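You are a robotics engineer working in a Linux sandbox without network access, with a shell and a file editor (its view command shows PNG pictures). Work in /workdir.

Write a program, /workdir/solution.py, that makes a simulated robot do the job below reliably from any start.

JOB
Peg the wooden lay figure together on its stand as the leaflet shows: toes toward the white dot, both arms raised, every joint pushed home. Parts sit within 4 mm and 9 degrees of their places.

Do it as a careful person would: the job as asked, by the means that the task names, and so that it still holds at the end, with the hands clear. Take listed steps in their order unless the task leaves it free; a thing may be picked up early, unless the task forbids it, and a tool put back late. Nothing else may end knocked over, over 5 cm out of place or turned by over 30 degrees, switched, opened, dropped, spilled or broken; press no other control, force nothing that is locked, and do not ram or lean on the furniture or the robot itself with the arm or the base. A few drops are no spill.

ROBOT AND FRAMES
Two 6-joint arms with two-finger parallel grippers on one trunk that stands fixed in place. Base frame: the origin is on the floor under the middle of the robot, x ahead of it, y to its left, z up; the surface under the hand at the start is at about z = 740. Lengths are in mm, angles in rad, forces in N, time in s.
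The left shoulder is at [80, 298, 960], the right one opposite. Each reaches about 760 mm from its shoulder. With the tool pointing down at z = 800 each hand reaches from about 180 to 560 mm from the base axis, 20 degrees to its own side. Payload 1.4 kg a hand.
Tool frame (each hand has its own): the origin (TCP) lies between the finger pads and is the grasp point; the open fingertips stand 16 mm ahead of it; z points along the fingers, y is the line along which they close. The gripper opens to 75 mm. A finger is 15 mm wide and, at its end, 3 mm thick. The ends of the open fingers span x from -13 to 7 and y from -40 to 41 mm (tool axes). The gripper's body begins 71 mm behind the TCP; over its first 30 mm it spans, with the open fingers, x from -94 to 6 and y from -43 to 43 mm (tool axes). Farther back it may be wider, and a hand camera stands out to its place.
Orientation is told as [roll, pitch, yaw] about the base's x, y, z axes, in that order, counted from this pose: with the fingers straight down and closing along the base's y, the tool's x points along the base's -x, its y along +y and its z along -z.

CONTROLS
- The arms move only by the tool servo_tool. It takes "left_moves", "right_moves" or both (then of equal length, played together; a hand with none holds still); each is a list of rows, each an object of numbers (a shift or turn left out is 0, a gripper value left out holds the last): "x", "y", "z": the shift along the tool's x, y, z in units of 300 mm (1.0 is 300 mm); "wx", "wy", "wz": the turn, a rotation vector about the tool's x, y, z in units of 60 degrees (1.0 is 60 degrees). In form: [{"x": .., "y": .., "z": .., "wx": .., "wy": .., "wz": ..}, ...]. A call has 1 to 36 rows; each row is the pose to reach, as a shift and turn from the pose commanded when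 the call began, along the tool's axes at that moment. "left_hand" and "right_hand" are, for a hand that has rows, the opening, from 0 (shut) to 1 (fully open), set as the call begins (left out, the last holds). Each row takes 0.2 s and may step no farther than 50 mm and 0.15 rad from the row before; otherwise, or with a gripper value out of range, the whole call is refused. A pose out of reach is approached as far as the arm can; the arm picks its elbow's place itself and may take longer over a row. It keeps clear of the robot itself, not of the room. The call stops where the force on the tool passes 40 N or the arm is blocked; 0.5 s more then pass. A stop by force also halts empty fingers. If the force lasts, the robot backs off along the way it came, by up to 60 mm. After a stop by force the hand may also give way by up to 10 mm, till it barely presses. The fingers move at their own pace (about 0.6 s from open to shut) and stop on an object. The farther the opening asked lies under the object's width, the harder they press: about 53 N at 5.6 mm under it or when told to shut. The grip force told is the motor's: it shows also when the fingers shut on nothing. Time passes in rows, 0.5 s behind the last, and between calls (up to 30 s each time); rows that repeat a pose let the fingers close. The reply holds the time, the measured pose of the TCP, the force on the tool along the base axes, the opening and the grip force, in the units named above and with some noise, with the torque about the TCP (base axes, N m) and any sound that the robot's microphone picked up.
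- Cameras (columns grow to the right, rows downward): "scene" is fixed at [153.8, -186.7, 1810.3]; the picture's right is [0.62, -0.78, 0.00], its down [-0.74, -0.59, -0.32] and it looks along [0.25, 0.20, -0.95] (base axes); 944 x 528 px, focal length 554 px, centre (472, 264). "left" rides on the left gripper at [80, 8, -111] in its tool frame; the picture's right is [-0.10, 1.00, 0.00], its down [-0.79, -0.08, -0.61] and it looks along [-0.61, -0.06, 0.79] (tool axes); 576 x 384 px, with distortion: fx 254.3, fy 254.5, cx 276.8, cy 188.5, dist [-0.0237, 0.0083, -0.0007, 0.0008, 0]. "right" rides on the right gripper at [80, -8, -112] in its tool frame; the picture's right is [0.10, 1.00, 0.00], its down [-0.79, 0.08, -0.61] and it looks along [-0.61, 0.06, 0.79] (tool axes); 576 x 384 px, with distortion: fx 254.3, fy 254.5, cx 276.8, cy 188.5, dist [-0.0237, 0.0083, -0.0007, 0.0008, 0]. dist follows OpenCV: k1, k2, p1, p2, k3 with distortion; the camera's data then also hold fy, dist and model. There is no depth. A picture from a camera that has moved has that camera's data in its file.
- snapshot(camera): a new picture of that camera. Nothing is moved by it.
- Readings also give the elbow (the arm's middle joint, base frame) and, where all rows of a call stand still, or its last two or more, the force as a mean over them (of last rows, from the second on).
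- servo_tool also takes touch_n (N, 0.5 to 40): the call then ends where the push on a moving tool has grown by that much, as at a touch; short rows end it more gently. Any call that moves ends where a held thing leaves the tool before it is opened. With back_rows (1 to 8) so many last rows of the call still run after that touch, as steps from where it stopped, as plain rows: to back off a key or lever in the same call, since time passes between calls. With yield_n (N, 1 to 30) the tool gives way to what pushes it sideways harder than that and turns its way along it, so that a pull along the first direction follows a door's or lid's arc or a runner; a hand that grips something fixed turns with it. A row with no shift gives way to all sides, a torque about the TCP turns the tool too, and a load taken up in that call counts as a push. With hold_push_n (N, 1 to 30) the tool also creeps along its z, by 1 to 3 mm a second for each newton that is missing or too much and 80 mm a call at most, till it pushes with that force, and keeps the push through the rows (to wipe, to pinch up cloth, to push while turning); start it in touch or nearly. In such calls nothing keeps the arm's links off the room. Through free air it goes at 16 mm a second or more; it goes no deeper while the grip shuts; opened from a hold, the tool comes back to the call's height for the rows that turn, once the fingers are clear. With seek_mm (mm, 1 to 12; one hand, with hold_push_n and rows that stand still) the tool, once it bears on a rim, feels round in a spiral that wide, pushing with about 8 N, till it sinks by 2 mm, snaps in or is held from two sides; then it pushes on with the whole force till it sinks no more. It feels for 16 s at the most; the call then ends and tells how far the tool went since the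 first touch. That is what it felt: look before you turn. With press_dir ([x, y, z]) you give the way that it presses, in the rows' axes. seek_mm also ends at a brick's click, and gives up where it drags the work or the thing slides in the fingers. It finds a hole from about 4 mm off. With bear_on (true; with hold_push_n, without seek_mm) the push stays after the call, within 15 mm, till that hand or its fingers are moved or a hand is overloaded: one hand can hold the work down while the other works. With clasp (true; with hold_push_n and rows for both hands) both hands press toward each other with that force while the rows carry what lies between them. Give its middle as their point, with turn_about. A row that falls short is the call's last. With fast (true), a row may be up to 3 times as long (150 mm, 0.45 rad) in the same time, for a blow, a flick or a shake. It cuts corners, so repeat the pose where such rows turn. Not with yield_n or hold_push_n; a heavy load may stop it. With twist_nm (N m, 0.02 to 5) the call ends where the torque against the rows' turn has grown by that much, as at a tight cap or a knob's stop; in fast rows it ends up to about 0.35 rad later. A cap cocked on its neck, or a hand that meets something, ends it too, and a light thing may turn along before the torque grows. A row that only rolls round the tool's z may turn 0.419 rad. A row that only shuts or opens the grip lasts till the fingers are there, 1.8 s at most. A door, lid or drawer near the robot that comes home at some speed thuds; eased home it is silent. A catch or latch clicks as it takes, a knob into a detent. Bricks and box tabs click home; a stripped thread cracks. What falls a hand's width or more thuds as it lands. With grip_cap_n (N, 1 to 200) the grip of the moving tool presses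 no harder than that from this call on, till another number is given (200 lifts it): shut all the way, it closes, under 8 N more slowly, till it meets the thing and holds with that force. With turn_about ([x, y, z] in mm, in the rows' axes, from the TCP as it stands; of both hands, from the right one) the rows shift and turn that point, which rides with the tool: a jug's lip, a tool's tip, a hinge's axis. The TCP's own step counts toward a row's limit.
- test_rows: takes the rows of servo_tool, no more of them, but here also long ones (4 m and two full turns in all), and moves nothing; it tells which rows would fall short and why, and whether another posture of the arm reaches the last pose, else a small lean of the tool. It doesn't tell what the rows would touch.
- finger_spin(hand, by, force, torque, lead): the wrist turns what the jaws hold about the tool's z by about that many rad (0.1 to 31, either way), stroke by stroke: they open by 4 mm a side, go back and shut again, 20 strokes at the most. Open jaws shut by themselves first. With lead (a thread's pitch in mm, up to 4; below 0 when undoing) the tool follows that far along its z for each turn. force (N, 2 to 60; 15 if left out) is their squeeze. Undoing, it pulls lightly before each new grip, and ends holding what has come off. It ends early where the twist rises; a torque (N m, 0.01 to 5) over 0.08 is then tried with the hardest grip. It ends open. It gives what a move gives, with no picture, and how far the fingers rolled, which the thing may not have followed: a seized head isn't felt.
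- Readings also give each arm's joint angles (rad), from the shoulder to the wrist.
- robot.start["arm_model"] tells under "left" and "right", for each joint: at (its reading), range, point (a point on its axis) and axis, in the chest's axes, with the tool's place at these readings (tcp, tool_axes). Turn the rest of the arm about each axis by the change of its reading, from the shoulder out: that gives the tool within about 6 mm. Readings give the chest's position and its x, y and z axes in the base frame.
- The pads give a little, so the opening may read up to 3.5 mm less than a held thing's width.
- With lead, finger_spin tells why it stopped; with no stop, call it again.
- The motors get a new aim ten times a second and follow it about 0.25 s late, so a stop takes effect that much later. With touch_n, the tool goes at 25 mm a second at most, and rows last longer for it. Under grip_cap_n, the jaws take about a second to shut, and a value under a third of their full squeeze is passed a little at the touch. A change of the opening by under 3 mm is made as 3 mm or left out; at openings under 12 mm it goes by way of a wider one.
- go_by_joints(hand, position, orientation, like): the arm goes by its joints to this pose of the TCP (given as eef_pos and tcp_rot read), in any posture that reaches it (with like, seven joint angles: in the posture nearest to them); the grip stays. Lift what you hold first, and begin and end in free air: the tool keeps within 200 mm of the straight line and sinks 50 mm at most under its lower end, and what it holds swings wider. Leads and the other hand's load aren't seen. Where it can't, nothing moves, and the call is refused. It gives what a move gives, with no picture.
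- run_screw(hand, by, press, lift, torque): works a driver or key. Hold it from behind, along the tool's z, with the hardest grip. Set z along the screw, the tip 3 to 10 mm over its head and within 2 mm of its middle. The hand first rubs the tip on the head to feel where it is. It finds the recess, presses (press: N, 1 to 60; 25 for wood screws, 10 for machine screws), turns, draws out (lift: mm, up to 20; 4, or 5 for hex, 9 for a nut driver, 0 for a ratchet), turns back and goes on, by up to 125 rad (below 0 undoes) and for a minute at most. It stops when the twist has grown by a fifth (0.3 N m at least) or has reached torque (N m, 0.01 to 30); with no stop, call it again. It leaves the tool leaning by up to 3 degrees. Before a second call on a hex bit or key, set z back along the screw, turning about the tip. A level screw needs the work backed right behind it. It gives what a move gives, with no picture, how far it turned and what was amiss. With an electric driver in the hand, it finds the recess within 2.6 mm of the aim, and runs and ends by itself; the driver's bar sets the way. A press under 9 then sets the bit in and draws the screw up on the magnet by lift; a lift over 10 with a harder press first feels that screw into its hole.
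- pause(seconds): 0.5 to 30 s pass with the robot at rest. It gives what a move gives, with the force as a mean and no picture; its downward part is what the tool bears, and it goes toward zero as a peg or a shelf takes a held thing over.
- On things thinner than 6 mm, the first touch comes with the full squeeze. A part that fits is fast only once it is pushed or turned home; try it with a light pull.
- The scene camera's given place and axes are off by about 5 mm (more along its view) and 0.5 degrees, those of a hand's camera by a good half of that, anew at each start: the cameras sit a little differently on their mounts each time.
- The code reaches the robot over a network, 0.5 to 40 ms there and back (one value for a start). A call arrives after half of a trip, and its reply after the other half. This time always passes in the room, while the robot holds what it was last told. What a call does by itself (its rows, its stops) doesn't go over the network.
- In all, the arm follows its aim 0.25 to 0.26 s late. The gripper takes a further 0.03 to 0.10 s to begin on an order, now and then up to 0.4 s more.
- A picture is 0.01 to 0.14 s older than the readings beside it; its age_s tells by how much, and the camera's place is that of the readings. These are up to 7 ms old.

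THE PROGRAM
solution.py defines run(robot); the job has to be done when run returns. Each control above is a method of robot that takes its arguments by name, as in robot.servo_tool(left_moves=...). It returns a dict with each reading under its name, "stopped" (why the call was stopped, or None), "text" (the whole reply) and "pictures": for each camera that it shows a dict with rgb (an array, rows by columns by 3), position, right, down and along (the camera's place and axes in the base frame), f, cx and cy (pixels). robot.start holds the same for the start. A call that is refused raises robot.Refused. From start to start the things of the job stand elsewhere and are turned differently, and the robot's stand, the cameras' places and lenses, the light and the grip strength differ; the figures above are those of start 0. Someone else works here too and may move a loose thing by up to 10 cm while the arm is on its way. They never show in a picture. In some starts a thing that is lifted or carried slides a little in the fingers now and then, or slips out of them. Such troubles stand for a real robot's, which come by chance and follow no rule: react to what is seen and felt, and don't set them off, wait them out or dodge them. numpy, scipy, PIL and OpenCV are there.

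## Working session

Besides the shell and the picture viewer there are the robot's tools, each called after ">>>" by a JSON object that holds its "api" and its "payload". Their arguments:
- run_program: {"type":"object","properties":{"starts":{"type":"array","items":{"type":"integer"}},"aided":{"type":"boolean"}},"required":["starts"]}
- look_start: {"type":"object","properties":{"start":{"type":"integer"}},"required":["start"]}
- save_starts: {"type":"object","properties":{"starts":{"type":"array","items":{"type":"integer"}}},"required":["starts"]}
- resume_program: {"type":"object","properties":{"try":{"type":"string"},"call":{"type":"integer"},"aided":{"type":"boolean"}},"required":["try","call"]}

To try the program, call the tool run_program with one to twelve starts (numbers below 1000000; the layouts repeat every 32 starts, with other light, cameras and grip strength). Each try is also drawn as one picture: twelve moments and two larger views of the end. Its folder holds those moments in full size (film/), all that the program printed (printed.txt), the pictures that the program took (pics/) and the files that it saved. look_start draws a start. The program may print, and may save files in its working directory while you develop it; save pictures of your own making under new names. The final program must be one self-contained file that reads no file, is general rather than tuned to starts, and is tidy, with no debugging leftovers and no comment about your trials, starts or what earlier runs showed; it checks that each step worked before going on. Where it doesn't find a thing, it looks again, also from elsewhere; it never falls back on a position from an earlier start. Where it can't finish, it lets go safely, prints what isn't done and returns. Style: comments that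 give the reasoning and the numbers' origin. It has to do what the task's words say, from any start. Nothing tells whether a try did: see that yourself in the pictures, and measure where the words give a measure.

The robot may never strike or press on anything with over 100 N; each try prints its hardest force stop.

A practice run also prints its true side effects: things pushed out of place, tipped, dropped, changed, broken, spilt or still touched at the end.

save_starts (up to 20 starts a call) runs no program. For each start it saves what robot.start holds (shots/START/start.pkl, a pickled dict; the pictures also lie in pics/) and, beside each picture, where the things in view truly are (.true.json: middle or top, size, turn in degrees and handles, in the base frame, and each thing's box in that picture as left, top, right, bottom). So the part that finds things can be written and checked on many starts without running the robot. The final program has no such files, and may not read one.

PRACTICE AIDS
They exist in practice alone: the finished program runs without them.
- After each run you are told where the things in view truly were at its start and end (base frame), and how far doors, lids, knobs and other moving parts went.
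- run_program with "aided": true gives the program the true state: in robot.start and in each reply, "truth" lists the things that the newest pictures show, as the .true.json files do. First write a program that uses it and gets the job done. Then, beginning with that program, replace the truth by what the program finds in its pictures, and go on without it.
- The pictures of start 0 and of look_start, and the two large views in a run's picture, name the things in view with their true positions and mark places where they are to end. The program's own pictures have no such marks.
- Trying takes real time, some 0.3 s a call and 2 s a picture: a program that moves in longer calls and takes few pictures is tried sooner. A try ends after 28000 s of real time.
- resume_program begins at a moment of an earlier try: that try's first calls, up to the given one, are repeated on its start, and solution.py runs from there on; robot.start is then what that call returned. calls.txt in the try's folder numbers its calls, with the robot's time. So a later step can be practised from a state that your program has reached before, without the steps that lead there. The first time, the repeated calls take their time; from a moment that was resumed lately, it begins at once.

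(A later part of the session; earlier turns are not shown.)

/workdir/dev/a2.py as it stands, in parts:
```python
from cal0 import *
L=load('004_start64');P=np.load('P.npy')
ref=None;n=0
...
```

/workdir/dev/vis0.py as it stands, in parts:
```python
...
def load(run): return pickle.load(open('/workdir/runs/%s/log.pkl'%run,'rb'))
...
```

View /workdir/v/a.png

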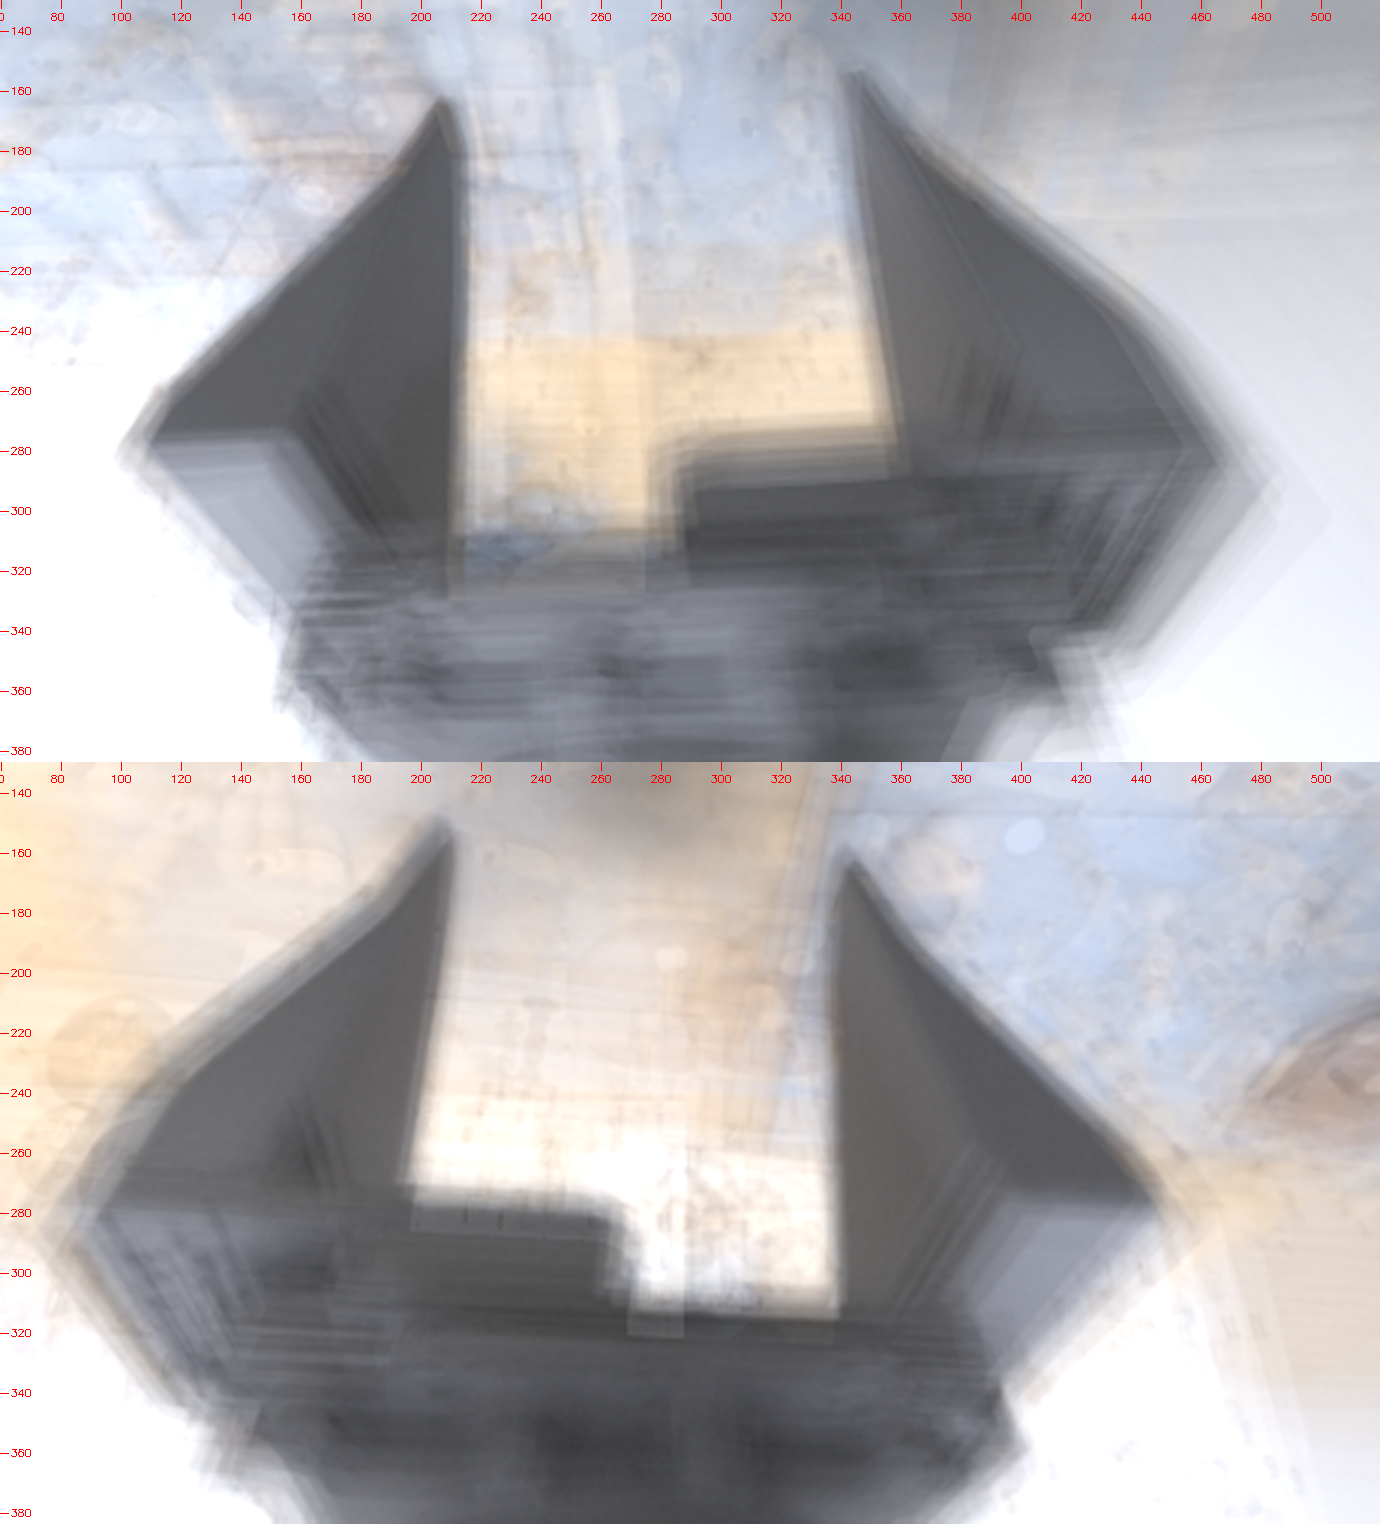

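```bash
mkdir -p /workdir/src; cd /workdir/src; cat > s0_head.py <<'E'
"""Pegs the wooden lay figure together on its stand.

Lengths are in mm and angles in rad unless a name or comment says otherwise. All places are kept in
the board frame: its origin lies on the mat under the stand's rod, z is up, and the white dot lies
toward -x. The board carries 17 small pins, which serve as the calibration target for both arms.
"""
import itertools

import cv2
import numpy as np
from scipy.spatial import ConvexHull, cKDTree
from scipy.spatial.transform import Rotation

cv2.setNumThreads(1)
DEG = np.pi / 180
UP = np.array([0., 0., 1.])


class Trouble(Exception):
    """A step did not work; the message says what was seen or felt."""


E
cat > s1_geom.py <<'E'
# ---------------------------------------------------------------------------------------------
# Poses (4 x 4, also in stacks) and the arm's nominal kinematics
# ---------------------------------------------------------------------------------------------

def shift(x=0., y=0., z=0.):
    M = np.eye(4)
    M[:3, 3] = x, y, z
    return M


def turn(axis, angle):
    """A turn about x (0), y (1) or z (2); a stack of turns for an array of angles."""
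    angle = np.asarray(angle, float)
    M = np.zeros(angle.shape + (4, 4))
    i, j = (axis + 1) % 3, (axis + 2) % 3
    M[..., 3, 3] = M[..., axis, axis] = 1
    M[..., i, i] = M[..., j, j] = np.cos(angle)
    M[..., j, i] = np.sin(angle)
    M[..., i, j] = -M[..., j, i]
    return M


def inv(M):
    N = np.zeros_like(M)
    N[..., :3, :3] = np.swapaxes(M[..., :3, :3], -1, -2)
    N[..., :3, 3] = -(N[..., :3, :3] @ M[..., :3, 3:])[..., 0]
    N[..., 3, 3] = 1
    return N


def motion(v):
    """The pose for a 6-vector of shift (mm) and rotation vector (degrees)."""
    v = np.asarray(v, float)
    M = np.zeros(v.shape[:-1] + (4, 4))
    M[..., :3, :3] = Rotation.from_rotvec(v[..., 3:] * DEG).as_matrix()
    M[..., :3, 3] = v[..., :3]
    M[..., 3, 3] = 1
    return M


def gap(A, B):
    """The 6-vector that leads from A to B in A's axes: B = A @ motion(gap(A, B))."""
    D = inv(A) @ B
    return np.concatenate([D[..., :3, 3], Rotation.from_matrix(D[..., :3, :3]).as_rotvec() / DEG], -1)


def carry(M, points):
    """The points as seen from outside the frame M (or from outside each frame of a stack)."""
    return np.asarray(points, float) @ np.swapaxes(M[..., :3, :3], -1, -2) + (
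        M[..., None, :3, 3] if M.ndim > 2 else M[:3, 3])


def placed(M, position):
    M = M.copy()
    M[..., :3, 3] = position
    return M


def norm(v):
    return np.linalg.norm(v, axis=-1)


def unit(v):
    return v / np.maximum(norm(v), 1e-9)[..., None]


def wrap(angle, period=2 * np.pi):
    return (angle + period / 2) % period - period / 2


def grid(*axes):
    return np.stack(np.meshgrid(*axes, indexing='ij'), -1).reshape(-1, len(axes))


def skew(v):
    return np.cross(np.eye(3), v[..., None, :])


def tool_axes(heading, pitch, roll=0.):
    """The tool leaning by pitch from straight down toward heading, then rolled about the fingers."""
    return turn(2, heading) @ turn(1, np.pi - np.asarray(pitch)) @ turn(2, roll)


# The chain of robot.start["arm_model"], turned back to zero readings: (axis, offset to the joint).
# Both arms are alike once the left one's first, fifth and sixth readings are negated.
CHAIN = ((2, (0, 0, 0)), (1, (20, 0, 0)), (1, (0, 0, 264)), (1, (-60, 0, 245)), (0, (0, 0, 74)), (2, (0, 0, 0)))
WRIST_TO_TCP = np.array([44, 0, 166.3])
JOINT_LOW = np.array([-2.5, -1.536, 0.035, -1.536, -1.536, -2.059])
JOINT_HIGH = np.array([2.5, 2.059, 3.054, 1.536, 1.536, 2.059])
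STRAIGHT_ELBOW = np.arctan2(60, 245)
SIDE = {'left': 1, 'right': -1}


def link_frames(q):
    """The frames of the six joints and of the tool, from the arm's root."""
    frames, M = [], np.eye(4)
    for j, (axis, offset) in enumerate(CHAIN):
        M = M @ shift(*offset) @ turn(axis, q[..., j])
        frames.append(M)
    return frames + [M @ shift(*WRIST_TO_TCP)]


def forward(q):
    return link_frames(q)[-1]


def backward(M):
    """The elbow-up joints for a tool pose; out of reach the elbow comes out straight."""
    wrist = M[..., :3, 3] - M[..., :3, :3] @ WRIST_TO_TCP
    q1 = np.arctan2(wrist[..., 1], wrist[..., 0])
    R = turn(2, -q1) @ M
    q5 = -np.arcsin(np.clip(R[..., 1, 2], -1, 1))
    pitch = np.arctan2(R[..., 0, 2], R[..., 2, 2]) % (2 * np.pi)
    R = turn(0, -q5) @ turn(1, -pitch) @ R
    out = np.hypot(wrist[..., 0], wrist[..., 1]) - 20 - 74 * np.sin(pitch)
    up = wrist[..., 2] - 74 * np.cos(pitch)
    upper, fore = 264, np.hypot(60, 245)
    bend = np.arccos(np.clip((out ** 2 + up ** 2 - upper ** 2 - fore ** 2) / (2 * upper * fore), -1, 1))
    q2 = np.arctan2(out, up) - np.arctan2(fore * np.sin(bend), upper + fore * np.cos(bend))
    q3 = bend + STRAIGHT_ELBOW
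    return np.stack([q1, q2, q3, pitch - q2 - q3, q5, np.arctan2(R[..., 1, 0], R[..., 0, 0])], -1)


def slack(q):
    """How far (rad) the nearest joint is from its stop; a nearly straight elbow counts as a stop."""
    room = np.minimum(q - JOINT_LOW, JOINT_HIGH - q).min(-1)
    return np.minimum(room, (q[..., 2] - STRAIGHT_ELBOW - 0.2) / 2)


def jacobian(q, point=None):
    """Shift (mm) of a point of the tool and turn (rad) per rad of each joint, in the root's axes."""
    frames = link_frames(q)
    point = frames[-1][..., :3, 3] if point is None else point
    axes = [F[..., :3, axis] for F, (axis, _) in zip(frames, CHAIN)]
    return np.stack([np.concatenate([np.cross(a, point - F[..., :3, 3]), a], -1)
                     for a, F in zip(axes, frames)], -1)


def weight_torque(q):
    """Roughly what each joint carries (N m); the calibration finds how far that bends it."""
    frames = link_frames(q)
    torque = np.zeros(q.shape)
    for last, centre, kg in ((1, (0, 0, 130), 1.2), (2, (-50, 0, 120), 1.), (4, (0, 0, 0), .7), (5, (0, 0, 90), .7)):
        point = (frames[last] @ np.r_[centre, 1.])[..., :3]
        for j in range(1, last + 1):
            lever = np.cross(point - frames[j][..., :3, 3], -UP)
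            torque[..., j] += 0.00981 * kg * (lever * frames[j][..., :3, CHAIN[j][0]]).sum(-1)
    return torque


def nominal_mount(side):
    """The hand camera (right, down, along) in the tool frame, as the robot's data give it."""
    along = unit(np.array([-0.609, -0.0595 * side, 0.791]))
    right = unit(np.cross(along, UP))
    M = shift(80, 7.85 * side, -111)
    M[:3, :3] = np.c_[right, np.cross(along, right), along]
    return M


E
cat > s2_view.py <<'E'
# ---------------------------------------------------------------------------------------------
# Pictures
# ---------------------------------------------------------------------------------------------

def sample(image, uv):
    """The image between its pixels, at an array (n, m, 2) of places."""
    uv = uv.astype(np.float32)
    return cv2.remap(image, uv[..., 0], uv[..., 1], cv2.INTER_LINEAR, borderMode=cv2.BORDER_REPLICATE)


class View:
    """One picture with its lens, the camera's pose in the board frame and that pose's covariance."""

    def __init__(self, picture):
        self.rgb = np.asarray(picture['rgb'])
        self.size = np.array(self.rgb.shape[1::-1])
        self.focal = np.array([picture['f'], picture.get('fy', picture['f'])], float)
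        self.centre = np.array([picture['cx'], picture['cy']], float)
        self.dist = np.array(picture.get('dist', np.zeros(5)), float)
        left, _, right = np.linalg.svd(np.c_[picture['right'], picture['down'], picture['along']])
        self.told = shift(*picture['position'])
        self.told[:3, :3] = left @ right
        self.pose, self.cov = self.told, np.eye(6)
        self.hand = self.reading = None
        self.cache = {}

    def local(self, points, pose=None):
        pose = self.pose if pose is None else pose
        return (np.asarray(points, float) - pose[:3, 3]) @ pose[:3, :3]

    def pixels(self, local):
        flat = local[..., :2] / np.maximum(local[..., 2:], 1.)
        x, y = flat[..., 0], flat[..., 1]
        k1, k2, p1, p2, _ = self.dist
        r2 = np.minimum(x * x + y * y, 3.)
        gain = 1 + k1 * r2 + k2 * r2 * r2
        bent = np.stack([x * gain + 2 * p1 * x * y + p2 * (r2 + 2 * x * x),
                         y * gain + 2 * p2 * x * y + p1 * (r2 + 2 * y * y)], -1)
        return bent * self.focal + self.centre

    def project(self, points, pose=None):
        return self.pixels(self.local(points, pose))

    def inside(self, uv, border=0):
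        return ((uv >= border) & (uv <= self.size - 1 - border)).all(-1)

    def rays(self, uv):
        K = np.array([[self.focal[0], 0, self.centre[0]], [0, self.focal[1], self.centre[1]], [0, 0, 1]])
        flat = cv2.undistortPoints(np.asarray(uv, float).reshape(-1, 1, 2), K, self.dist).reshape(-1, 2)
        return np.c_[flat, np.ones(len(flat))] @ self.pose[:3, :3].T

    def on_level(self, uv, z):
        """Where the pixels' rays meet the height z; very far away where they don't."""
        rays, eye = self.rays(uv), self.pose[:3, 3]
        return eye + rays * ((z - eye[2]) / np.minimum(rays[:, 2], -1e-3))[:, None]

    def flow(self, local):
        """Pixels (n, 2, 3) by which points move per mm along the camera's axes."""
        J = np.zeros((len(local), 2, 3))
        J[:, 0, 0], J[:, 1, 1] = self.focal
        J[:, :, 2] = -self.focal * local[:, :2] / local[:, 2:]
        return J / local[:, 2, None, None]

    def own_flow(self, local):
        """Pixels (n, 2, 6) by which points move per mm and degree of the camera's own motion."""
        J = self.flow(local)
        return np.concatenate([-J, J @ skew(local) * DEG], -1)

    @property
    def smooth(self):
        if 'smooth' not in self.cache:
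            self.cache['smooth'] = cv2.GaussianBlur(self.rgb.astype(np.float32), (0, 0), 0.7)
        return self.cache['smooth']

    @property
    def warmth(self):
        """Red over blue: about 0.2 on wood, 0 on grey and white, -0.1 on the mat."""
        return warmth(self.smooth)


def warmth(rgb):
    return (rgb[..., 0] - rgb[..., 2]) / (rgb.sum(-1) + 15)


E
cd ../dev; cat > fing.py <<'E'
import sys,glob,pickle,os
os.environ['OMP_NUM_THREADS']='1'
for f in sorted(glob.glob('/workdir/src/s[0-2]*.py')): exec(open(f).read())
np.set_printoptions(precision=2,suppress=True,linewidth=160)
from scipy.optimize import least_squares
def dense(P,n):
    P=np.array(P,float);s=np.r_[0,np.cumsum(norm(np.diff(P,axis=0)))];t=np.linspace(0,s[-1],n);return np.c_[np.interp(t,s,P[:,0]),np.interp(t,s,P[:,1])]
# polylines with the dark side to the right of travel (image coords)
lines=[(dense([(116,264),(192,186),(204,165)],9),0,6.),(dense([(211.5,167),(215,180),(214,240),(212.5,285)],8),1,-37.5),(dense([(356,268),(353,250),(347,200),(343.5,159)],8),1,37.5),(dense([(350,155),(372,183),(430,230),(462,274)],9),0,6.),
 (dense([(292,279),(348,277)],3),0,6.),(dense([(112,289),(150,326)],3)[::-1],0,6.),(dense([(466,294),(440,330)],3),0,6.)]
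pics=[]
for f in glob.glob('/workdir/shots/*/start.pkl'):
    r=pickle.load(open(f,'rb'))
    for h in SIDE: pics.append((h,View(r['pictures'][h])))
v=pics[0][1];v.pose=nominal_mount(1)
def back(uv,ax,val):
    r=v.rays(uv);e=v.pose[:3,3];return e+r*((val-e[ax])/r[:,ax])[:,None]
lines=lines[:4]
for it in range(5):
    v.pose=nominal_mount(1)
    X=np.concatenate([back(*l) for l in lines]);Tn=np.concatenate([np.gradient(back(*l),axis=0) for l in lines])
    R=[];V=[]
    for h,w in pics:
        s=SIDE[h];Xs=X*[1,s,1];Ts=Tn*[1,s,1];g=w.smooth.mean(2)
        def pn(x):
            M=motion(x)@nominal_mount(s);uv=w.project(Xs,M);t=unit(w.project(Xs+Ts*.01,M)-uv);return uv,np.c_[t[:,1],-t[:,0]]*s
        uv,n=pn(np.zeros(6));J=np.stack([pn(np.eye(6)[k])[0]-uv for k in range(3)],-1)
        G=grid(*[np.arange(-9,9.1,1.)]*3);U=uv+np.einsum('nij,gj->gni',J,G)
        a=sample(g,U+2*n);b=sample(g,U-2*n);sc=np.clip((a-b)/(a+b+10),-.3,.3).mean(1)-.0002*(G**2).sum(1)
        x=np.r_[G[sc.argmax()],0,0,0]
        for k in range(3):
            uv,n=pn(x);o=np.arange(-3,3.01,.25);pr=sample(g,uv[:,None]+o[:,None]*n[:,None]);d=np.maximum(pr[:,4:]-pr[:,:-4],0)**3+1e-9;off=(d*o[2:-2]).sum(1)/d.sum(1);ok=d.max(1)>6**3
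            tgt=uv+off[:,None]*n
            x=least_squares(lambda x:np.r_[((pn(x)[0]-tgt)*n).sum(1)*ok/.3,x[:3]/3,x[3:]/.3],x,loss='cauchy').x
        R.append(np.where(ok,((tgt-pn(x)[0])*n).sum(1),np.nan));V.append(x*[1,s,1,s,1,s])
    R=np.array(R);V=np.array(V);print('res',np.nanmedian(abs(R)),'mean',V.mean(0),'sd',V.std(0),V[0::2].mean(0)[:3],V[1::2].mean(0)[:3])
    s=1;w=v;Xs=X;Ts=Tn;uv,n=pn(V.mean(0));uv=uv+np.nanmedian(R,0)[:,None]*n;o=0
    for i,l in enumerate(lines): lines[i]=(uv[o:o+len(l[0])],)+l[1:];o+=len(l[0])
v.pose=nominal_mount(1)
for l in lines: print(back(*l).round(1).tolist())
print(np.nanmedian(abs(R),0))
E
python3 fing.py
```

```text
res 0.22130898636013527 mean [ 1.05  0.36 -6.38  0.5   1.24  1.32] sd [2.23 2.09 2.85 0.74 0.53 1.65] [ 0.8  1.5 -5.8] [ 1.3  -0.78 -6.95]
res 0.10280310779055081 mean [ 0.07  0.    0.16  0.    0.09 -0.03] sd [2.13 1.81 2.79 0.17 0.19 0.1 ] [-0.02  0.7   0.64] [ 0.17 -0.69 -0.31]
res 0.07277365717602913 mean [-0.01 -0.01  0.07 -0.03  0.03 -0.03] sd [2.13 1.81 2.83 0.18 0.17 0.12] [-0.09  0.65  0.52] [ 0.07 -0.67 -0.38]
res 0.06902040989091168 mean [ 0.   -0.01  0.02 -0.02  0.02 -0.01] sd [2.14 1.79 2.84 0.19 0.17 0.14] [-0.08  0.63  0.49] [ 0.08 -0.65 -0.45]
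res 0.06658786546496685 mean [-0.01  0.    0.02  0.   -0.    0.  ] sd [2.14 1.79 2.84 0.18 0.17 0.15] [-0.08  0.64  0.48] [ 0.07 -0.64 -0.45]
[[6.0, -60.0, -47.8], [6.0, -57.8, -42.7], [6.0, -55.5, -37.1], [6.0, -52.9, -31.0], [6.0, -50.1, -24.4], [6.0, -47.1, -17.1], [6.0, -44.1, -8.6], [6.0, -42.2, 2.3], [6.0, -39.9, 14.6]]
[[3.1, -37.5, 16.5], [-7.2, -37.5, 14.8], [-13.8, -37.5, 7.5], [-19.9, -37.5, -0.2], [-25.3, -37.5, -8.2], [-30.5, -37.5, -15.9], [-35.4, -37.5, -23.3], [-40.1, -37.5, -30.5]]
[[-34.4, 37.5, -28.6], [-30.6, 37.5, -21.8], [-26.4, 37.5, -14.8], [-22.2, 37.5, -7.4], [-17.7, 37.5, 0.2], [-12.0, 37.5, 7.0], [-6.0, 37.5, 13.8], [3.9, 37.5, 14.4]]
[[6.0, 40.2, 14.8], [6.0, 43.1, -0.4], [6.0, 45.6, -13.0], [6.0, 49.5, -22.3], [6.0, 52.9, -30.5], [6.0, 56.0, -37.8], [6.0, 58.7, -44.3], [6.0, 60.5, -50.8], [6.0, 60.7, -57.3]]
[0.06 0.06 0.04 0.04 0.04 0.08 0.05 0.07 0.04 0.11 0.06 0.09 0.05 0.07 0.08 0.09 0.15 0.13 0.09 0.08 0.07 0.1  0.07 0.09 0.23 0.05 0.07 0.05 0.04 0.05 0.08
 0.05 0.04 0.08]
```

```bash
cd /workdir/src; cat > s3_calib.py <<'E'
# ---------------------------------------------------------------------------------------------
# Calibration: where each hand and its camera truly are
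# ---------------------------------------------------------------------------------------------

# The board as measured in pictures: a 760 x 320 mat, 11 mm thick, with its pins' middles 2 mm up.
MAT_LOW, MAT_HIGH, TABLE_Z = np.array([-225., -380.]), np.array([95., 380.]), -11.
PINS = np.array([(x, y, 2.) for x, ys in ((40, (300,)), (45, (210, 140, -140, -210, -280)),
                                          (-55, (290, 140, -140, -230)), (-150, (140, -140)),
                                          (-160, (290, 220, 47.5, -47.5, -250))) for y in ys])

# The edges of the left hand's open fingers in its tool frame (the right hand mirrors them), each
# run with the finger on the same side. They are the mean of many camera mountings.
FINGER_EDGES = [np.array(edge) for edge in (
    [(6, -57.8, -42.7), (6, -55.5, -37.1), (6, -52.9, -31.0), (6, -50.1, -24.4), (6, -47.1, -17.1),
     (6, -44.1, -8.6), (6, -42.2, 2.3), (6, -39.9, 14.6)],
    [(3.1, -37.5, 16.5), (-7.2, -37.5, 14.8), (-13.8, -37.5, 7.5), (-19.9, -37.5, -0.2),
     (-25.3, -37.5, -8.2), (-30.5, -37.5, -15.9), (-35.4, -37.5, -23.3), (-40.1, -37.5, -30.5)],
    [(-30.6, 37.5, -21.8), (-26.4, 37.5, -14.8), (-22.2, 37.5, -7.4), (-17.7, 37.5, 0.2),
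     (-12.0, 37.5, 7.0), (-6.0, 37.5, 13.8), (3.9, 37.5, 14.4)],
    [(6, 40.2, 14.8), (6, 43.1, -0.4), (6, 45.6, -13.0), (6, 49.5, -22.3), (6, 52.9, -30.5),
     (6, 56.0, -37.8), (6, 58.7, -44.3), (6, 60.5, -50.8), (6, 60.7, -57.3)])]


def peak_offset(strength, offsets):
    """Where along each row the strength peaks, by a parabola through the top three, and how high."""
    k = np.clip(strength.argmax(1), 1, len(offsets) - 2)
    a, b, c = (strength[np.arange(len(k)), k + i] for i in (-1, 0, 1))
    step = np.clip(0.5 * (a - c) / np.minimum(a - 2 * b + c, -1e-9), -1, 1)
    return offsets[k] + step * (offsets[1] - offsets[0]), b


def fit_mount(view, side):
    """How far (6-vector in the tool frame) the camera sits off its mount, from the open fingers."""
    points = np.concatenate(FINGER_EDGES) * [1, side, 1]
    ahead = points + 0.01 * np.concatenate([np.gradient(e, axis=0) for e in FINGER_EDGES]) * [1, side, 1]
    grey = view.smooth.mean(2)

    def edges(x):
        camera = motion(x) @ nominal_mount(side)
        uv = view.project(points, camera)
        along = unit(view.project(ahead, camera) - uv)
        flow = np.stack([view.project(points, motion(x + d) @ nominal_mount(side)) - uv for d in np.eye(6)], -1)
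        return uv, side * np.c_[along[:, 1], -along[:, 0]], flow

    uv, normal, flow = edges(np.zeros(6))
    shifts = grid(*[np.arange(-10, 10.1)] * 3)
    moved = uv + np.einsum('nij,gj->gni', flow[..., :3], shifts)
    out, on = sample(grey, moved + 2 * normal), sample(grey, moved - 2 * normal)
    contrast = np.clip((out - on) / (out + on + 10), -.3, .3).mean(1) - 2e-4 * (shifts ** 2).sum(1)
    x = np.r_[shifts[contrast.argmax()], 0, 0, 0]
    prior = 1 / np.array([3, 3, 3, .3, .3, .3]) ** 2
    offsets = np.arange(-3, 3.01, .5)
    for _ in range(5):
        uv, normal, flow = edges(x)
        profile = sample(grey, uv[:, None] + offsets[:, None] * normal[:, None])
        miss, strength = peak_offset(profile[:, 2:] - profile[:, :-2], offsets[1:-1])
        weight = (strength > 5) / (0.3 ** 2 + miss ** 2)
        J = np.einsum('ni,nij->nj', normal, flow)
        x = x + np.linalg.solve(J.T * weight @ J + np.diag(prior), J.T @ (weight * miss) - prior * x)
    return x if np.mean((strength > 5) & (abs(miss) < .6)) > .6 else None


def pin_blobs(view):
    """The middles of small warm spots with nothing but mat around them."""
    warm = view.warmth
    around = cv2.medianBlur(np.clip(warm * 400 + 128, 0, 255).astype(np.uint8), 31)
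    rise = warm - (around.astype(np.float32) - 128) / 400
    count, _, boxes, middles = cv2.connectedComponentsWithStats((rise > 0.055).astype(np.uint8))
    depths = view.local(view.on_level(middles, PINS[0, 2]))[:, 2]
    found = []
    for (x, y, w, h, area), depth in zip(boxes[1:], depths[1:]):
        width = np.sqrt(4 * area / np.pi) * depth / view.focal[0]
        if area < 4 or not 4 < width < 13 or max(w, h) > 2.2 * min(w, h) or \
                not view.inside(np.array([(x, y), (x + w, y + h)]), 3).all():
            continue
        box = np.s_[y - 3:y + h + 3, x - 3:x + w + 3]
        rim = np.ones((h + 6, w + 6), bool)
        rim[1:-1, 1:-1] = False
        light = view.smooth[box].sum(2)[rim]
        top = rise[box].max()
        if top < 0.09 or np.percentile(warm[box][rim], 90) > warm[box].max() - 0.1 or \
                np.median(warm[box][rim]) > 0.02 or light.min() < 0.35 * np.median(light):
            continue
        weight = np.clip(rise[box] / top - 0.25, 0, 0.5)
        rows, columns = np.mgrid[box]
        found.append(np.array([(weight * columns).sum(), (weight * rows).sum()]) / weight.sum())
    return np.array(found).reshape(-1, 2)


def pose_from_points(view, points, uv, start, noise):
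    """The camera pose that fits known points and the view's own pose, with the points' evidence.

    Evidence is (pose, H, b): a step d from that pose costs d'Hd - 2b'd."""
    pose, prior = start, np.linalg.inv(view.cov)
    for _ in range(6):
        local = view.local(points, pose)
        miss = uv - view.pixels(local)
        weight = np.repeat(1 / (noise ** 2 + 0.25 * (miss ** 2).sum(1)), 2)
        J = view.own_flow(local).reshape(-1, 6)
        H, b = J.T * weight @ J, J.T @ (weight * miss.ravel())
        evidence = (pose, H, b)
        pose = pose @ motion(np.linalg.solve(H + prior, b + prior @ gap(pose, view.pose)))
    return pose, evidence


def match_pins(view, least):
    """The pins' evidence on the camera's pose, or None where fewer than least of them agree."""
    blobs = pin_blobs(view)
    if len(blobs) < least:
        return None
    seen = view.on_level(blobs, PINS[0, 2]) @ [1, 1j, 0]
    pins = PINS @ [1, 1j, 0]
    # Each pair of spots, taken for each pair of pins, gives a turn, a scale and a shift on the mat.
    i, j = np.triu_indices(len(seen), 1)
    k, m = np.nonzero(1 - np.eye(len(pins)))
    factor = (pins[k] - pins[m]) / (seen[i] - seen[j])[:, None]
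    a, b = np.nonzero((abs(np.log(abs(factor))) < 0.2) & (abs(np.angle(factor)) < 0.5))
    mapped = (seen - seen[i[a], None]) * factor[a, b, None] + pins[k[b], None]
    reach = 10 + 4 * np.sqrt(np.trace(view.cov[:3, :3])) + 25 * np.sqrt(np.trace(view.cov[3:, 3:]))
    mapped = np.concatenate([seen[None], mapped[np.median(abs(mapped - seen), 1) < reach]])
    distance = abs(mapped[..., None] - pins)
    votes = np.exp(-(distance.min(2) / 10) ** 2).sum(1)
    best, most, tried = None, least - 1, set()
    for guess in np.argsort(-votes)[:40]:
        which, close = distance[guess].argmin(1), distance[guess].min(1) < 14
        key = tuple(np.where(close, which, -1))
        if key in tried or len(tried) > 5:
            continue
        tried.add(key)
        pose = view.pose
        for tolerance in (5, 2.5, 1.2):
            if close.sum() < least:
                break
            pose, evidence = pose_from_points(view, PINS[which[close]], blobs[close], pose, 0.25)
            miss, which = cKDTree(view.project(PINS, pose)).query(blobs)
            close = miss < tolerance
        else:
            step = gap(view.pose, pose)
            if close.sum() > most and step @ np.linalg.solve(view.cov, step) < 60:
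                best, most = evidence, close.sum()
    return best


class Calibration:
    """Turns an arm's readings into true poses in the board frame, fitted to all its pictures so far.

    The 28 numbers (mm and degrees): the root's pose, an offset for each joint, the sag of four
    joints per N m, the play of each joint, and a last correction at the tool. A reading is the six
    motor angles and, for each joint, the side (-1 to 1) of its play that the motor leans on."""

    # The board may stand anywhere before the robot; the rest follows the robot's description.
    MEAN = np.r_[np.zeros(12), 0, 0, .5, .5, .15, .02, .02, .05, .12, .12, np.zeros(6)]
    SPREAD = np.r_[150, 150, 6, .7, .7, 12, 1, 2, 2, 2.5, 2.5, 2.5, .12, .15, .7, .7,
                   .08, .04, .04, .06, .08, .08, 1.5, 1.5, 1.5, .3, .3, .3]
    # What no model explains from one picture to the next, per joint in degrees.
    SCATTER = np.array([.12, .05, .05, .08, .13, .13])

    def __init__(self, side):
        self.side = side
        self.first_root = shift(60 - 520, 300 * side - 50, 960 - 751)
        self.x, self.cov = self.MEAN.copy(), np.diag(self.SPREAD ** 2)
        self.mount = nominal_mount(side)
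        self.mount_fits, self.evidence = [], []

    @property
    def play(self):
        return np.maximum(self.x[16:22], 0.02) * DEG

    @property
    def root(self):
        return self.first_root @ motion(self.x[:6])

    def bend(self, q, x=None):
        """True joint angles less the motors', play aside."""
        x = self.x if x is None else x
        return (x[6:12] + np.r_[0, x[12:16], 0] * weight_torque(q)) * DEG

    def joints(self, reading, x=None):
        x = self.x if x is None else x
        q, lean = reading[..., :6], reading[..., 6:]
        return q + self.bend(q, x) - x[16:22] * DEG * lean

    def tool(self, joints, x=None):
        x = self.x if x is None else x
        return self.first_root @ motion(x[:6]) @ forward(joints) @ motion(x[22:])

    def solve(self, tool):
        """The true joint angles that put the tool there."""
        return backward(inv(self.root) @ tool @ inv(motion(self.x[22:])))

    def cameras(self, readings):
        """The camera poses, their change with the 28 numbers, and their scatter."""
        joints = self.joints(readings)
        poses = self.tool(joints) @ self.mount
        slopes = [gap(poses, self.tool(self.joints(readings, x), x) @ self.mount)
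                  for x in self.x + 0.01 * np.eye(len(self.x))]
        wobble = np.stack([gap(poses, self.tool(joints + d) @ self.mount) for d in np.diag(self.SCATTER * DEG)], -1)
        scatter = wobble @ np.swapaxes(wobble, -1, -2) + np.diag(np.r_[[.2] * 3, [.03] * 3] ** 2)
        return poses, np.stack(slopes, -1) / 0.01, scatter

    def place(self, view):
        poses, slopes, scatter = self.cameras(view.reading[None])
        view.pose, view.cov = poses[0], slopes[0] @ self.cov @ slopes[0].T + scatter[0]

    def learn_mount(self, view):
        fit = fit_mount(view, self.side)
        if fit is not None:
            self.mount_fits.append(fit)
            self.mount = motion(np.median(self.mount_fits, 0)) @ nominal_mount(self.side)

    def learn(self, reading, evidence):
        self.evidence.append((reading,) + evidence)
        readings, poses, H, b = map(np.array, zip(*self.evidence))
        prior = 1 / self.SPREAD ** 2
        for _ in range(6):
            model, J, scatter = self.cameras(readings)
            soften = np.linalg.inv(np.eye(6) + H @ scatter)
            weight = soften @ H
            pull = (soften @ (b[..., None] - H @ gap(poses, model)[..., None]))[..., 0]
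            # A picture that the rest contradict counts less; the newest one has not been fitted yet.
            surprise = np.einsum('ni,nij,nj->n', pull, np.linalg.pinv(weight, 1e-7, hermitian=True), pull)
            trust = 1 / (1 + surprise / max(15, np.median(surprise)))
            if len(trust) < 6:
                trust[:] = 1
            information = np.einsum('n,nik,nij,njl->kl', trust, J, weight, J, optimize=True) + np.diag(prior)
            step = np.linalg.solve(information, np.einsum('n,nik,ni->k', trust, J, pull) - prior * (self.x - self.MEAN))
            self.x = self.x + step
            if abs(step).max() < 0.05:
                break
        self.cov = np.linalg.inv(information)


def apply_evidence(view, evidence):
    """Moves the view to the pose that its evidence and its present pose agree on."""
    pose, H, b = evidence
    prior = np.linalg.inv(view.cov)
    view.cov = np.linalg.inv(H + prior)
    view.pose = pose @ motion(view.cov @ (b + prior @ gap(pose, view.pose)))


E
cd ../dev; cat > lib.py <<'E'
import os,sys,glob,pickle,time
os.environ['OMP_NUM_THREADS']='1';os.environ['OPENBLAS_NUM_THREADS']='1'
for f in sorted(glob.glob('/workdir/src/s*.py')): exec(compile(open(f).read(),f,'exec'))
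np.set_printoptions(precision=2,suppress=True,linewidth=170)
def load(run): return pickle.load(open('/workdir/runs/%s/log.pkl'%run,'rb'))
def sheet(ims,n,name='a',f=1):
    ims=[cv2.resize(i,None,fx=f,fy=f,interpolation=cv2.INTER_CUBIC if f>1 else cv2.INTER_AREA) if f!=1 else i for i in ims]
    H=max(i.shape[0] for i in ims);W=max(i.shape[1] for i in ims)
    ims=[cv2.copyMakeBorder(i if i.ndim==3 else np.dstack([i]*3),0,H-i.shape[0],0,W-i.shape[1],0) for i in ims]
    while len(ims)%n: ims.append(ims[0]*0)
    cv2.imwrite('/workdir/v/%s.png'%name,np.vstack([np.hstack(ims[i:i+n]) for i in range(0,len(ims),n)])[...,::-1])
E
cat > t3.py <<'E'
from lib import *
def old_views(run):
    cal={h:Calibration(SIDE[h]) for h in SIDE};views=[];prev={}
    for e in load(run):
        if e['kind']=='pic' and e['c']!='scene':
            h=e['c'];v=View(e['p']);q=backward(shift(-60,-300*SIDE[h],-960)@v.told@inv(nominal_mount(SIDE[h])))
            lean=np.clip((q-prev.get(h,q))/(.3*DEG),-1,1);prev[h]=q
            v.reading=np.r_[q,lean];v.hand=h;v.tag=e['tag'];c=cal[h];t=time.time()
            if len(c.mount_fits)<5: c.learn_mount(v)
            c.place(v);before=v.pose;ev=match_pins(v,4 if len(c.evidence)>3 else 6)
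            if ev: c.learn(v.reading,ev)
            v.ev=ev;views.append(v);v.dt=time.time()-t
    for v in views:
        cal[v.hand].place(v);v.model=v.pose
        if v.ev: apply_evidence(v,v.ev)
    return cal,views
if __name__=='__main__':
  for run in ('003_start0','003_start32','003_start64'):
    cal,views=old_views(run)
    for h,c in cal.items():
        print(h,len(c.evidence),sum(v.hand==h for v in views),np.median(c.mount_fits,0),np.std(c.mount_fits,0)[:3],'\n  ',c.x,'\n  rms',np.std([gap(v.model,v.pose) for v in views if v.hand==h and v.ev],0),np.mean([v.dt for v in views]))
E
python3 t3.py
```

```text
left 23 27 [-2.04 -0.24  2.64 -0.29  0.03  0.09] [0.06 0.02 0.12] 
   [  8.11 -27.52  -0.84   0.03  -0.66  -0.31  -0.    -0.35   0.44   0.17  -0.53  -3.51   0.06   0.01   0.47   1.     0.04   0.02   0.02   0.06   0.09   0.07  -0.29   0.48
   1.42   0.15   0.07  -0.07] 
  rms [0.28 0.2  0.34 0.11 0.09 0.08] 0.06478424425478335
right 20 27 [-2.24 -0.55  2.17  0.15 -0.07 -0.27] [0.04 0.02 0.11] 
   [ 20.51 -27.59  -1.1   -0.43  -0.58   0.34   0.     0.47   0.64   3.     1.21  -0.87   0.03  -0.06   0.53   0.86   0.04   0.04   0.01   0.07   0.12   0.07   0.34   0.08
  -0.09  -0.02   0.02  -0.01] 
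  rms [0.38 0.21 0.18 0.06 0.12 0.08] 0.06478424425478335
left 24 27 [ 0.02  1.14  0.14  0.05  0.14 -0.13] [0.03 0.03 0.14] 
   [  7.43 -29.65   5.34   0.15  -0.36  -0.11  -0.    -0.49   1.67  -1.15  -0.48  -3.57   0.07   0.     0.51   0.56  -0.     0.03  -0.02   0.09   0.09   0.12   0.22   1.59
  -0.24   0.12  -0.09  -0.1 ] 
  rms [0.4  0.45 0.6  0.2  0.15 0.15] 0.07704846947281449
right 20 27 [ 3.96 -1.94 -4.52 -0.09  0.14  0.02] [0.02 0.01 0.09] 
   [ 20.49 -28.47   5.67  -0.56  -0.18   0.54   0.     1.02   1.75   2.38   1.47  -0.58  -0.05  -0.11   0.16   1.14   0.03   0.01  -0.02   0.19   0.14   0.14  -0.54   0.04
  -0.46  -0.07  -0.16  -0.01] 
  rms [0.54 0.28 0.58 0.2  0.21 0.14] 0.07704846947281449
left 24 27 [-2.72  2.79  2.6  -0.02  0.12  0.04] [0.07 0.05 0.11] 
   [  7.75 -28.28  -0.97   0.03  -0.63  -0.1   -0.    -0.2    0.68   0.03  -0.36  -3.59   0.06  -0.07   0.63   0.79   0.04   0.02   0.01   0.04   0.08   0.1    0.18   0.16
   0.59  -0.11  -0.03  -0.06] 
  rms [0.27 0.14 0.36 0.11 0.11 0.08] 0.0626123172265512
right 19 27 [ 3.3   0.64 -6.76 -0.09 -0.1  -0.02] [0.05 0.02 0.16] 
   [ 19.78 -28.53   0.79  -0.35  -0.49   0.35   0.     0.72   0.61   2.77   1.26  -0.96   0.01  -0.05   0.53   0.98   0.05   0.03  -0.     0.05   0.09   0.06   0.42   0.36
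   0.19   0.    -0.01  -0.02] 
  rms [0.3  0.28 0.27 0.09 0.13 0.11] 0.0626123172265512
```

```bash
cd /workdir/dev; cat > t4.py <<'E'
from t3 import *
cal,views=old_views('004_start64')
V=[v for v in views if v.tag=='grip'];S=[v for v in views if v.tag=='self']
out=[]
for i in (0,3):
    v,s=V[i],S[i];c=cal['right'];q=c.joints(s.reading);Tl=c.tool(q)
    # orthographic-like resample on the plane through the tool
    if i==0: a,b=np.meshgrid(np.arange(-160,130,.4),np.arange(30,-290,-.4));P=np.stack([a,0*a+0,b],-1);r=(-160,130)
    else: a,b=np.meshgrid(np.arange(-100,100,.4),np.arange(30,-290,-.4));P=np.stack([0*a-44,a,b],-1);r=(-100,100)
    im=sample(v.rgb,v.project(carry(Tl,P)));im=((im/255.)**.55*255).astype(np.uint8)
    print(carry(inv(Tl),v.pose[:3,3]))
    for x in range(r[0],r[1],20): cv2.line(im,(int((x-r[0])/.4),0),(int((x-r[0])/.4),800),(255,80,80),1);cv2.putText(im,str(x),(int((x-r[0])/.4)+2,10),0,.4,(255,0,0))
    for z in range(20,-290,-20): cv2.line(im,(0,int((30-z)/.4)),(800,int((30-z)/.4)),(255,80,80),1);cv2.putText(im,str(z),(0,int((30-z)/.4)-2),0,.4,(255,0,0))
    out.append(im)
sheet(out,2)
E
python3 t4.py
```

```text
[  -5.12  270.03 -110.78]
[-314.82   47.17 -111.84]
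```

View /workdir/v/a.png

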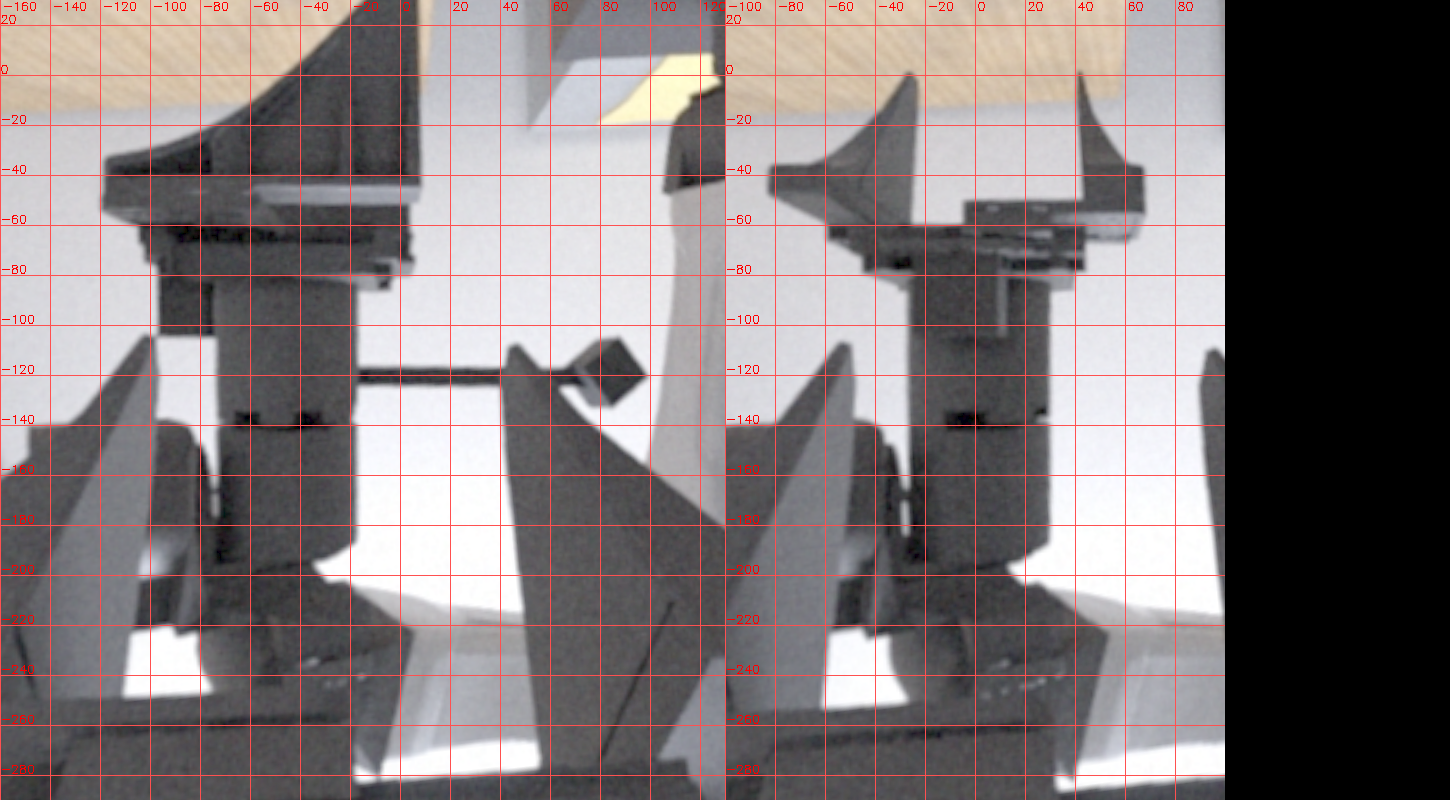

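```bash
cd /workdir/dev; cat > t5.py <<'E'
from lib import *
def V(s): return View(pickle.load(open('/workdir/shots/%d/start.pkl'%s,'rb'))['pictures']['scene'])
def tri(obs):
    A=0;b=0
    for s,uv in obs:
        v=V(s);d=unit(v.rays([uv])[0]);P=np.eye(3)-np.outer(d,d);A=A+P;b=b+P@v.pose[:3,3]
    return np.linalg.solve(A,b)
print('front left top',tri([(0,(218,228)),(2,(245,130)),(3,(225,151)),(6,(571,391))]))
print('back left top',tri([(0,(116,327)),(2,(105,158)),(3,(95,189))]))
print('front right top',tri([(4,(625,486)),(5,(435,466))]))
v=V(6);print(v.project([[130,400,z] for z in (893,860,830)]))
print('pole',V(0).on_level([(312,478)],893))
# leaflet corners in start 0, 2 (bottom ones on the table)
for s,b,t in ((0,[(536,199),(705,322)],[(604,73),(821,216)]),(2,[(580,267),(703,497)],[(697,142),(888,395)]),(5,[(553,258),(755,448)],[(653,83),(928,228)])):
    v=V(s);B=v.on_level(b,740);print(s,B)
    for k in range(2):
        d=v.rays([t[k]])[0];print('   ',v.pose[:3,3]+d*(B[k,1]-v.pose[1,3])/d[1])
E
python3 t5.py
```

```text
front left top [169.19 430.96 856.88]
back left top [-68.33 417.62 873.76]
front right top [ 163.36 -435.71  862.46]
[[641.43 339.01]
 [638.53 379.88]
 [635.97 415.84]]
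pole [[-34.59 -20.27 893.  ]]
0 [[ 630.65   19.84  740.  ]
 [ 624.29 -398.36  740.  ]]
    [ 781.28   19.84 1001.6 ]
    [ 762.77 -398.36 1013.6 ]
2 [[ 685.37   44.94  740.  ]
 [ 697.55 -377.01  740.  ]]
    [ 832.88   44.94 1005.38]
    [ 840.13 -377.01 1008.56]
5 [[ 546.94  -62.68  740.  ]
 [ 549.8  -493.15  740.  ]]
    [ 699.52  -62.68 1008.28]
    [ 704.   -493.15 1002.81]
```

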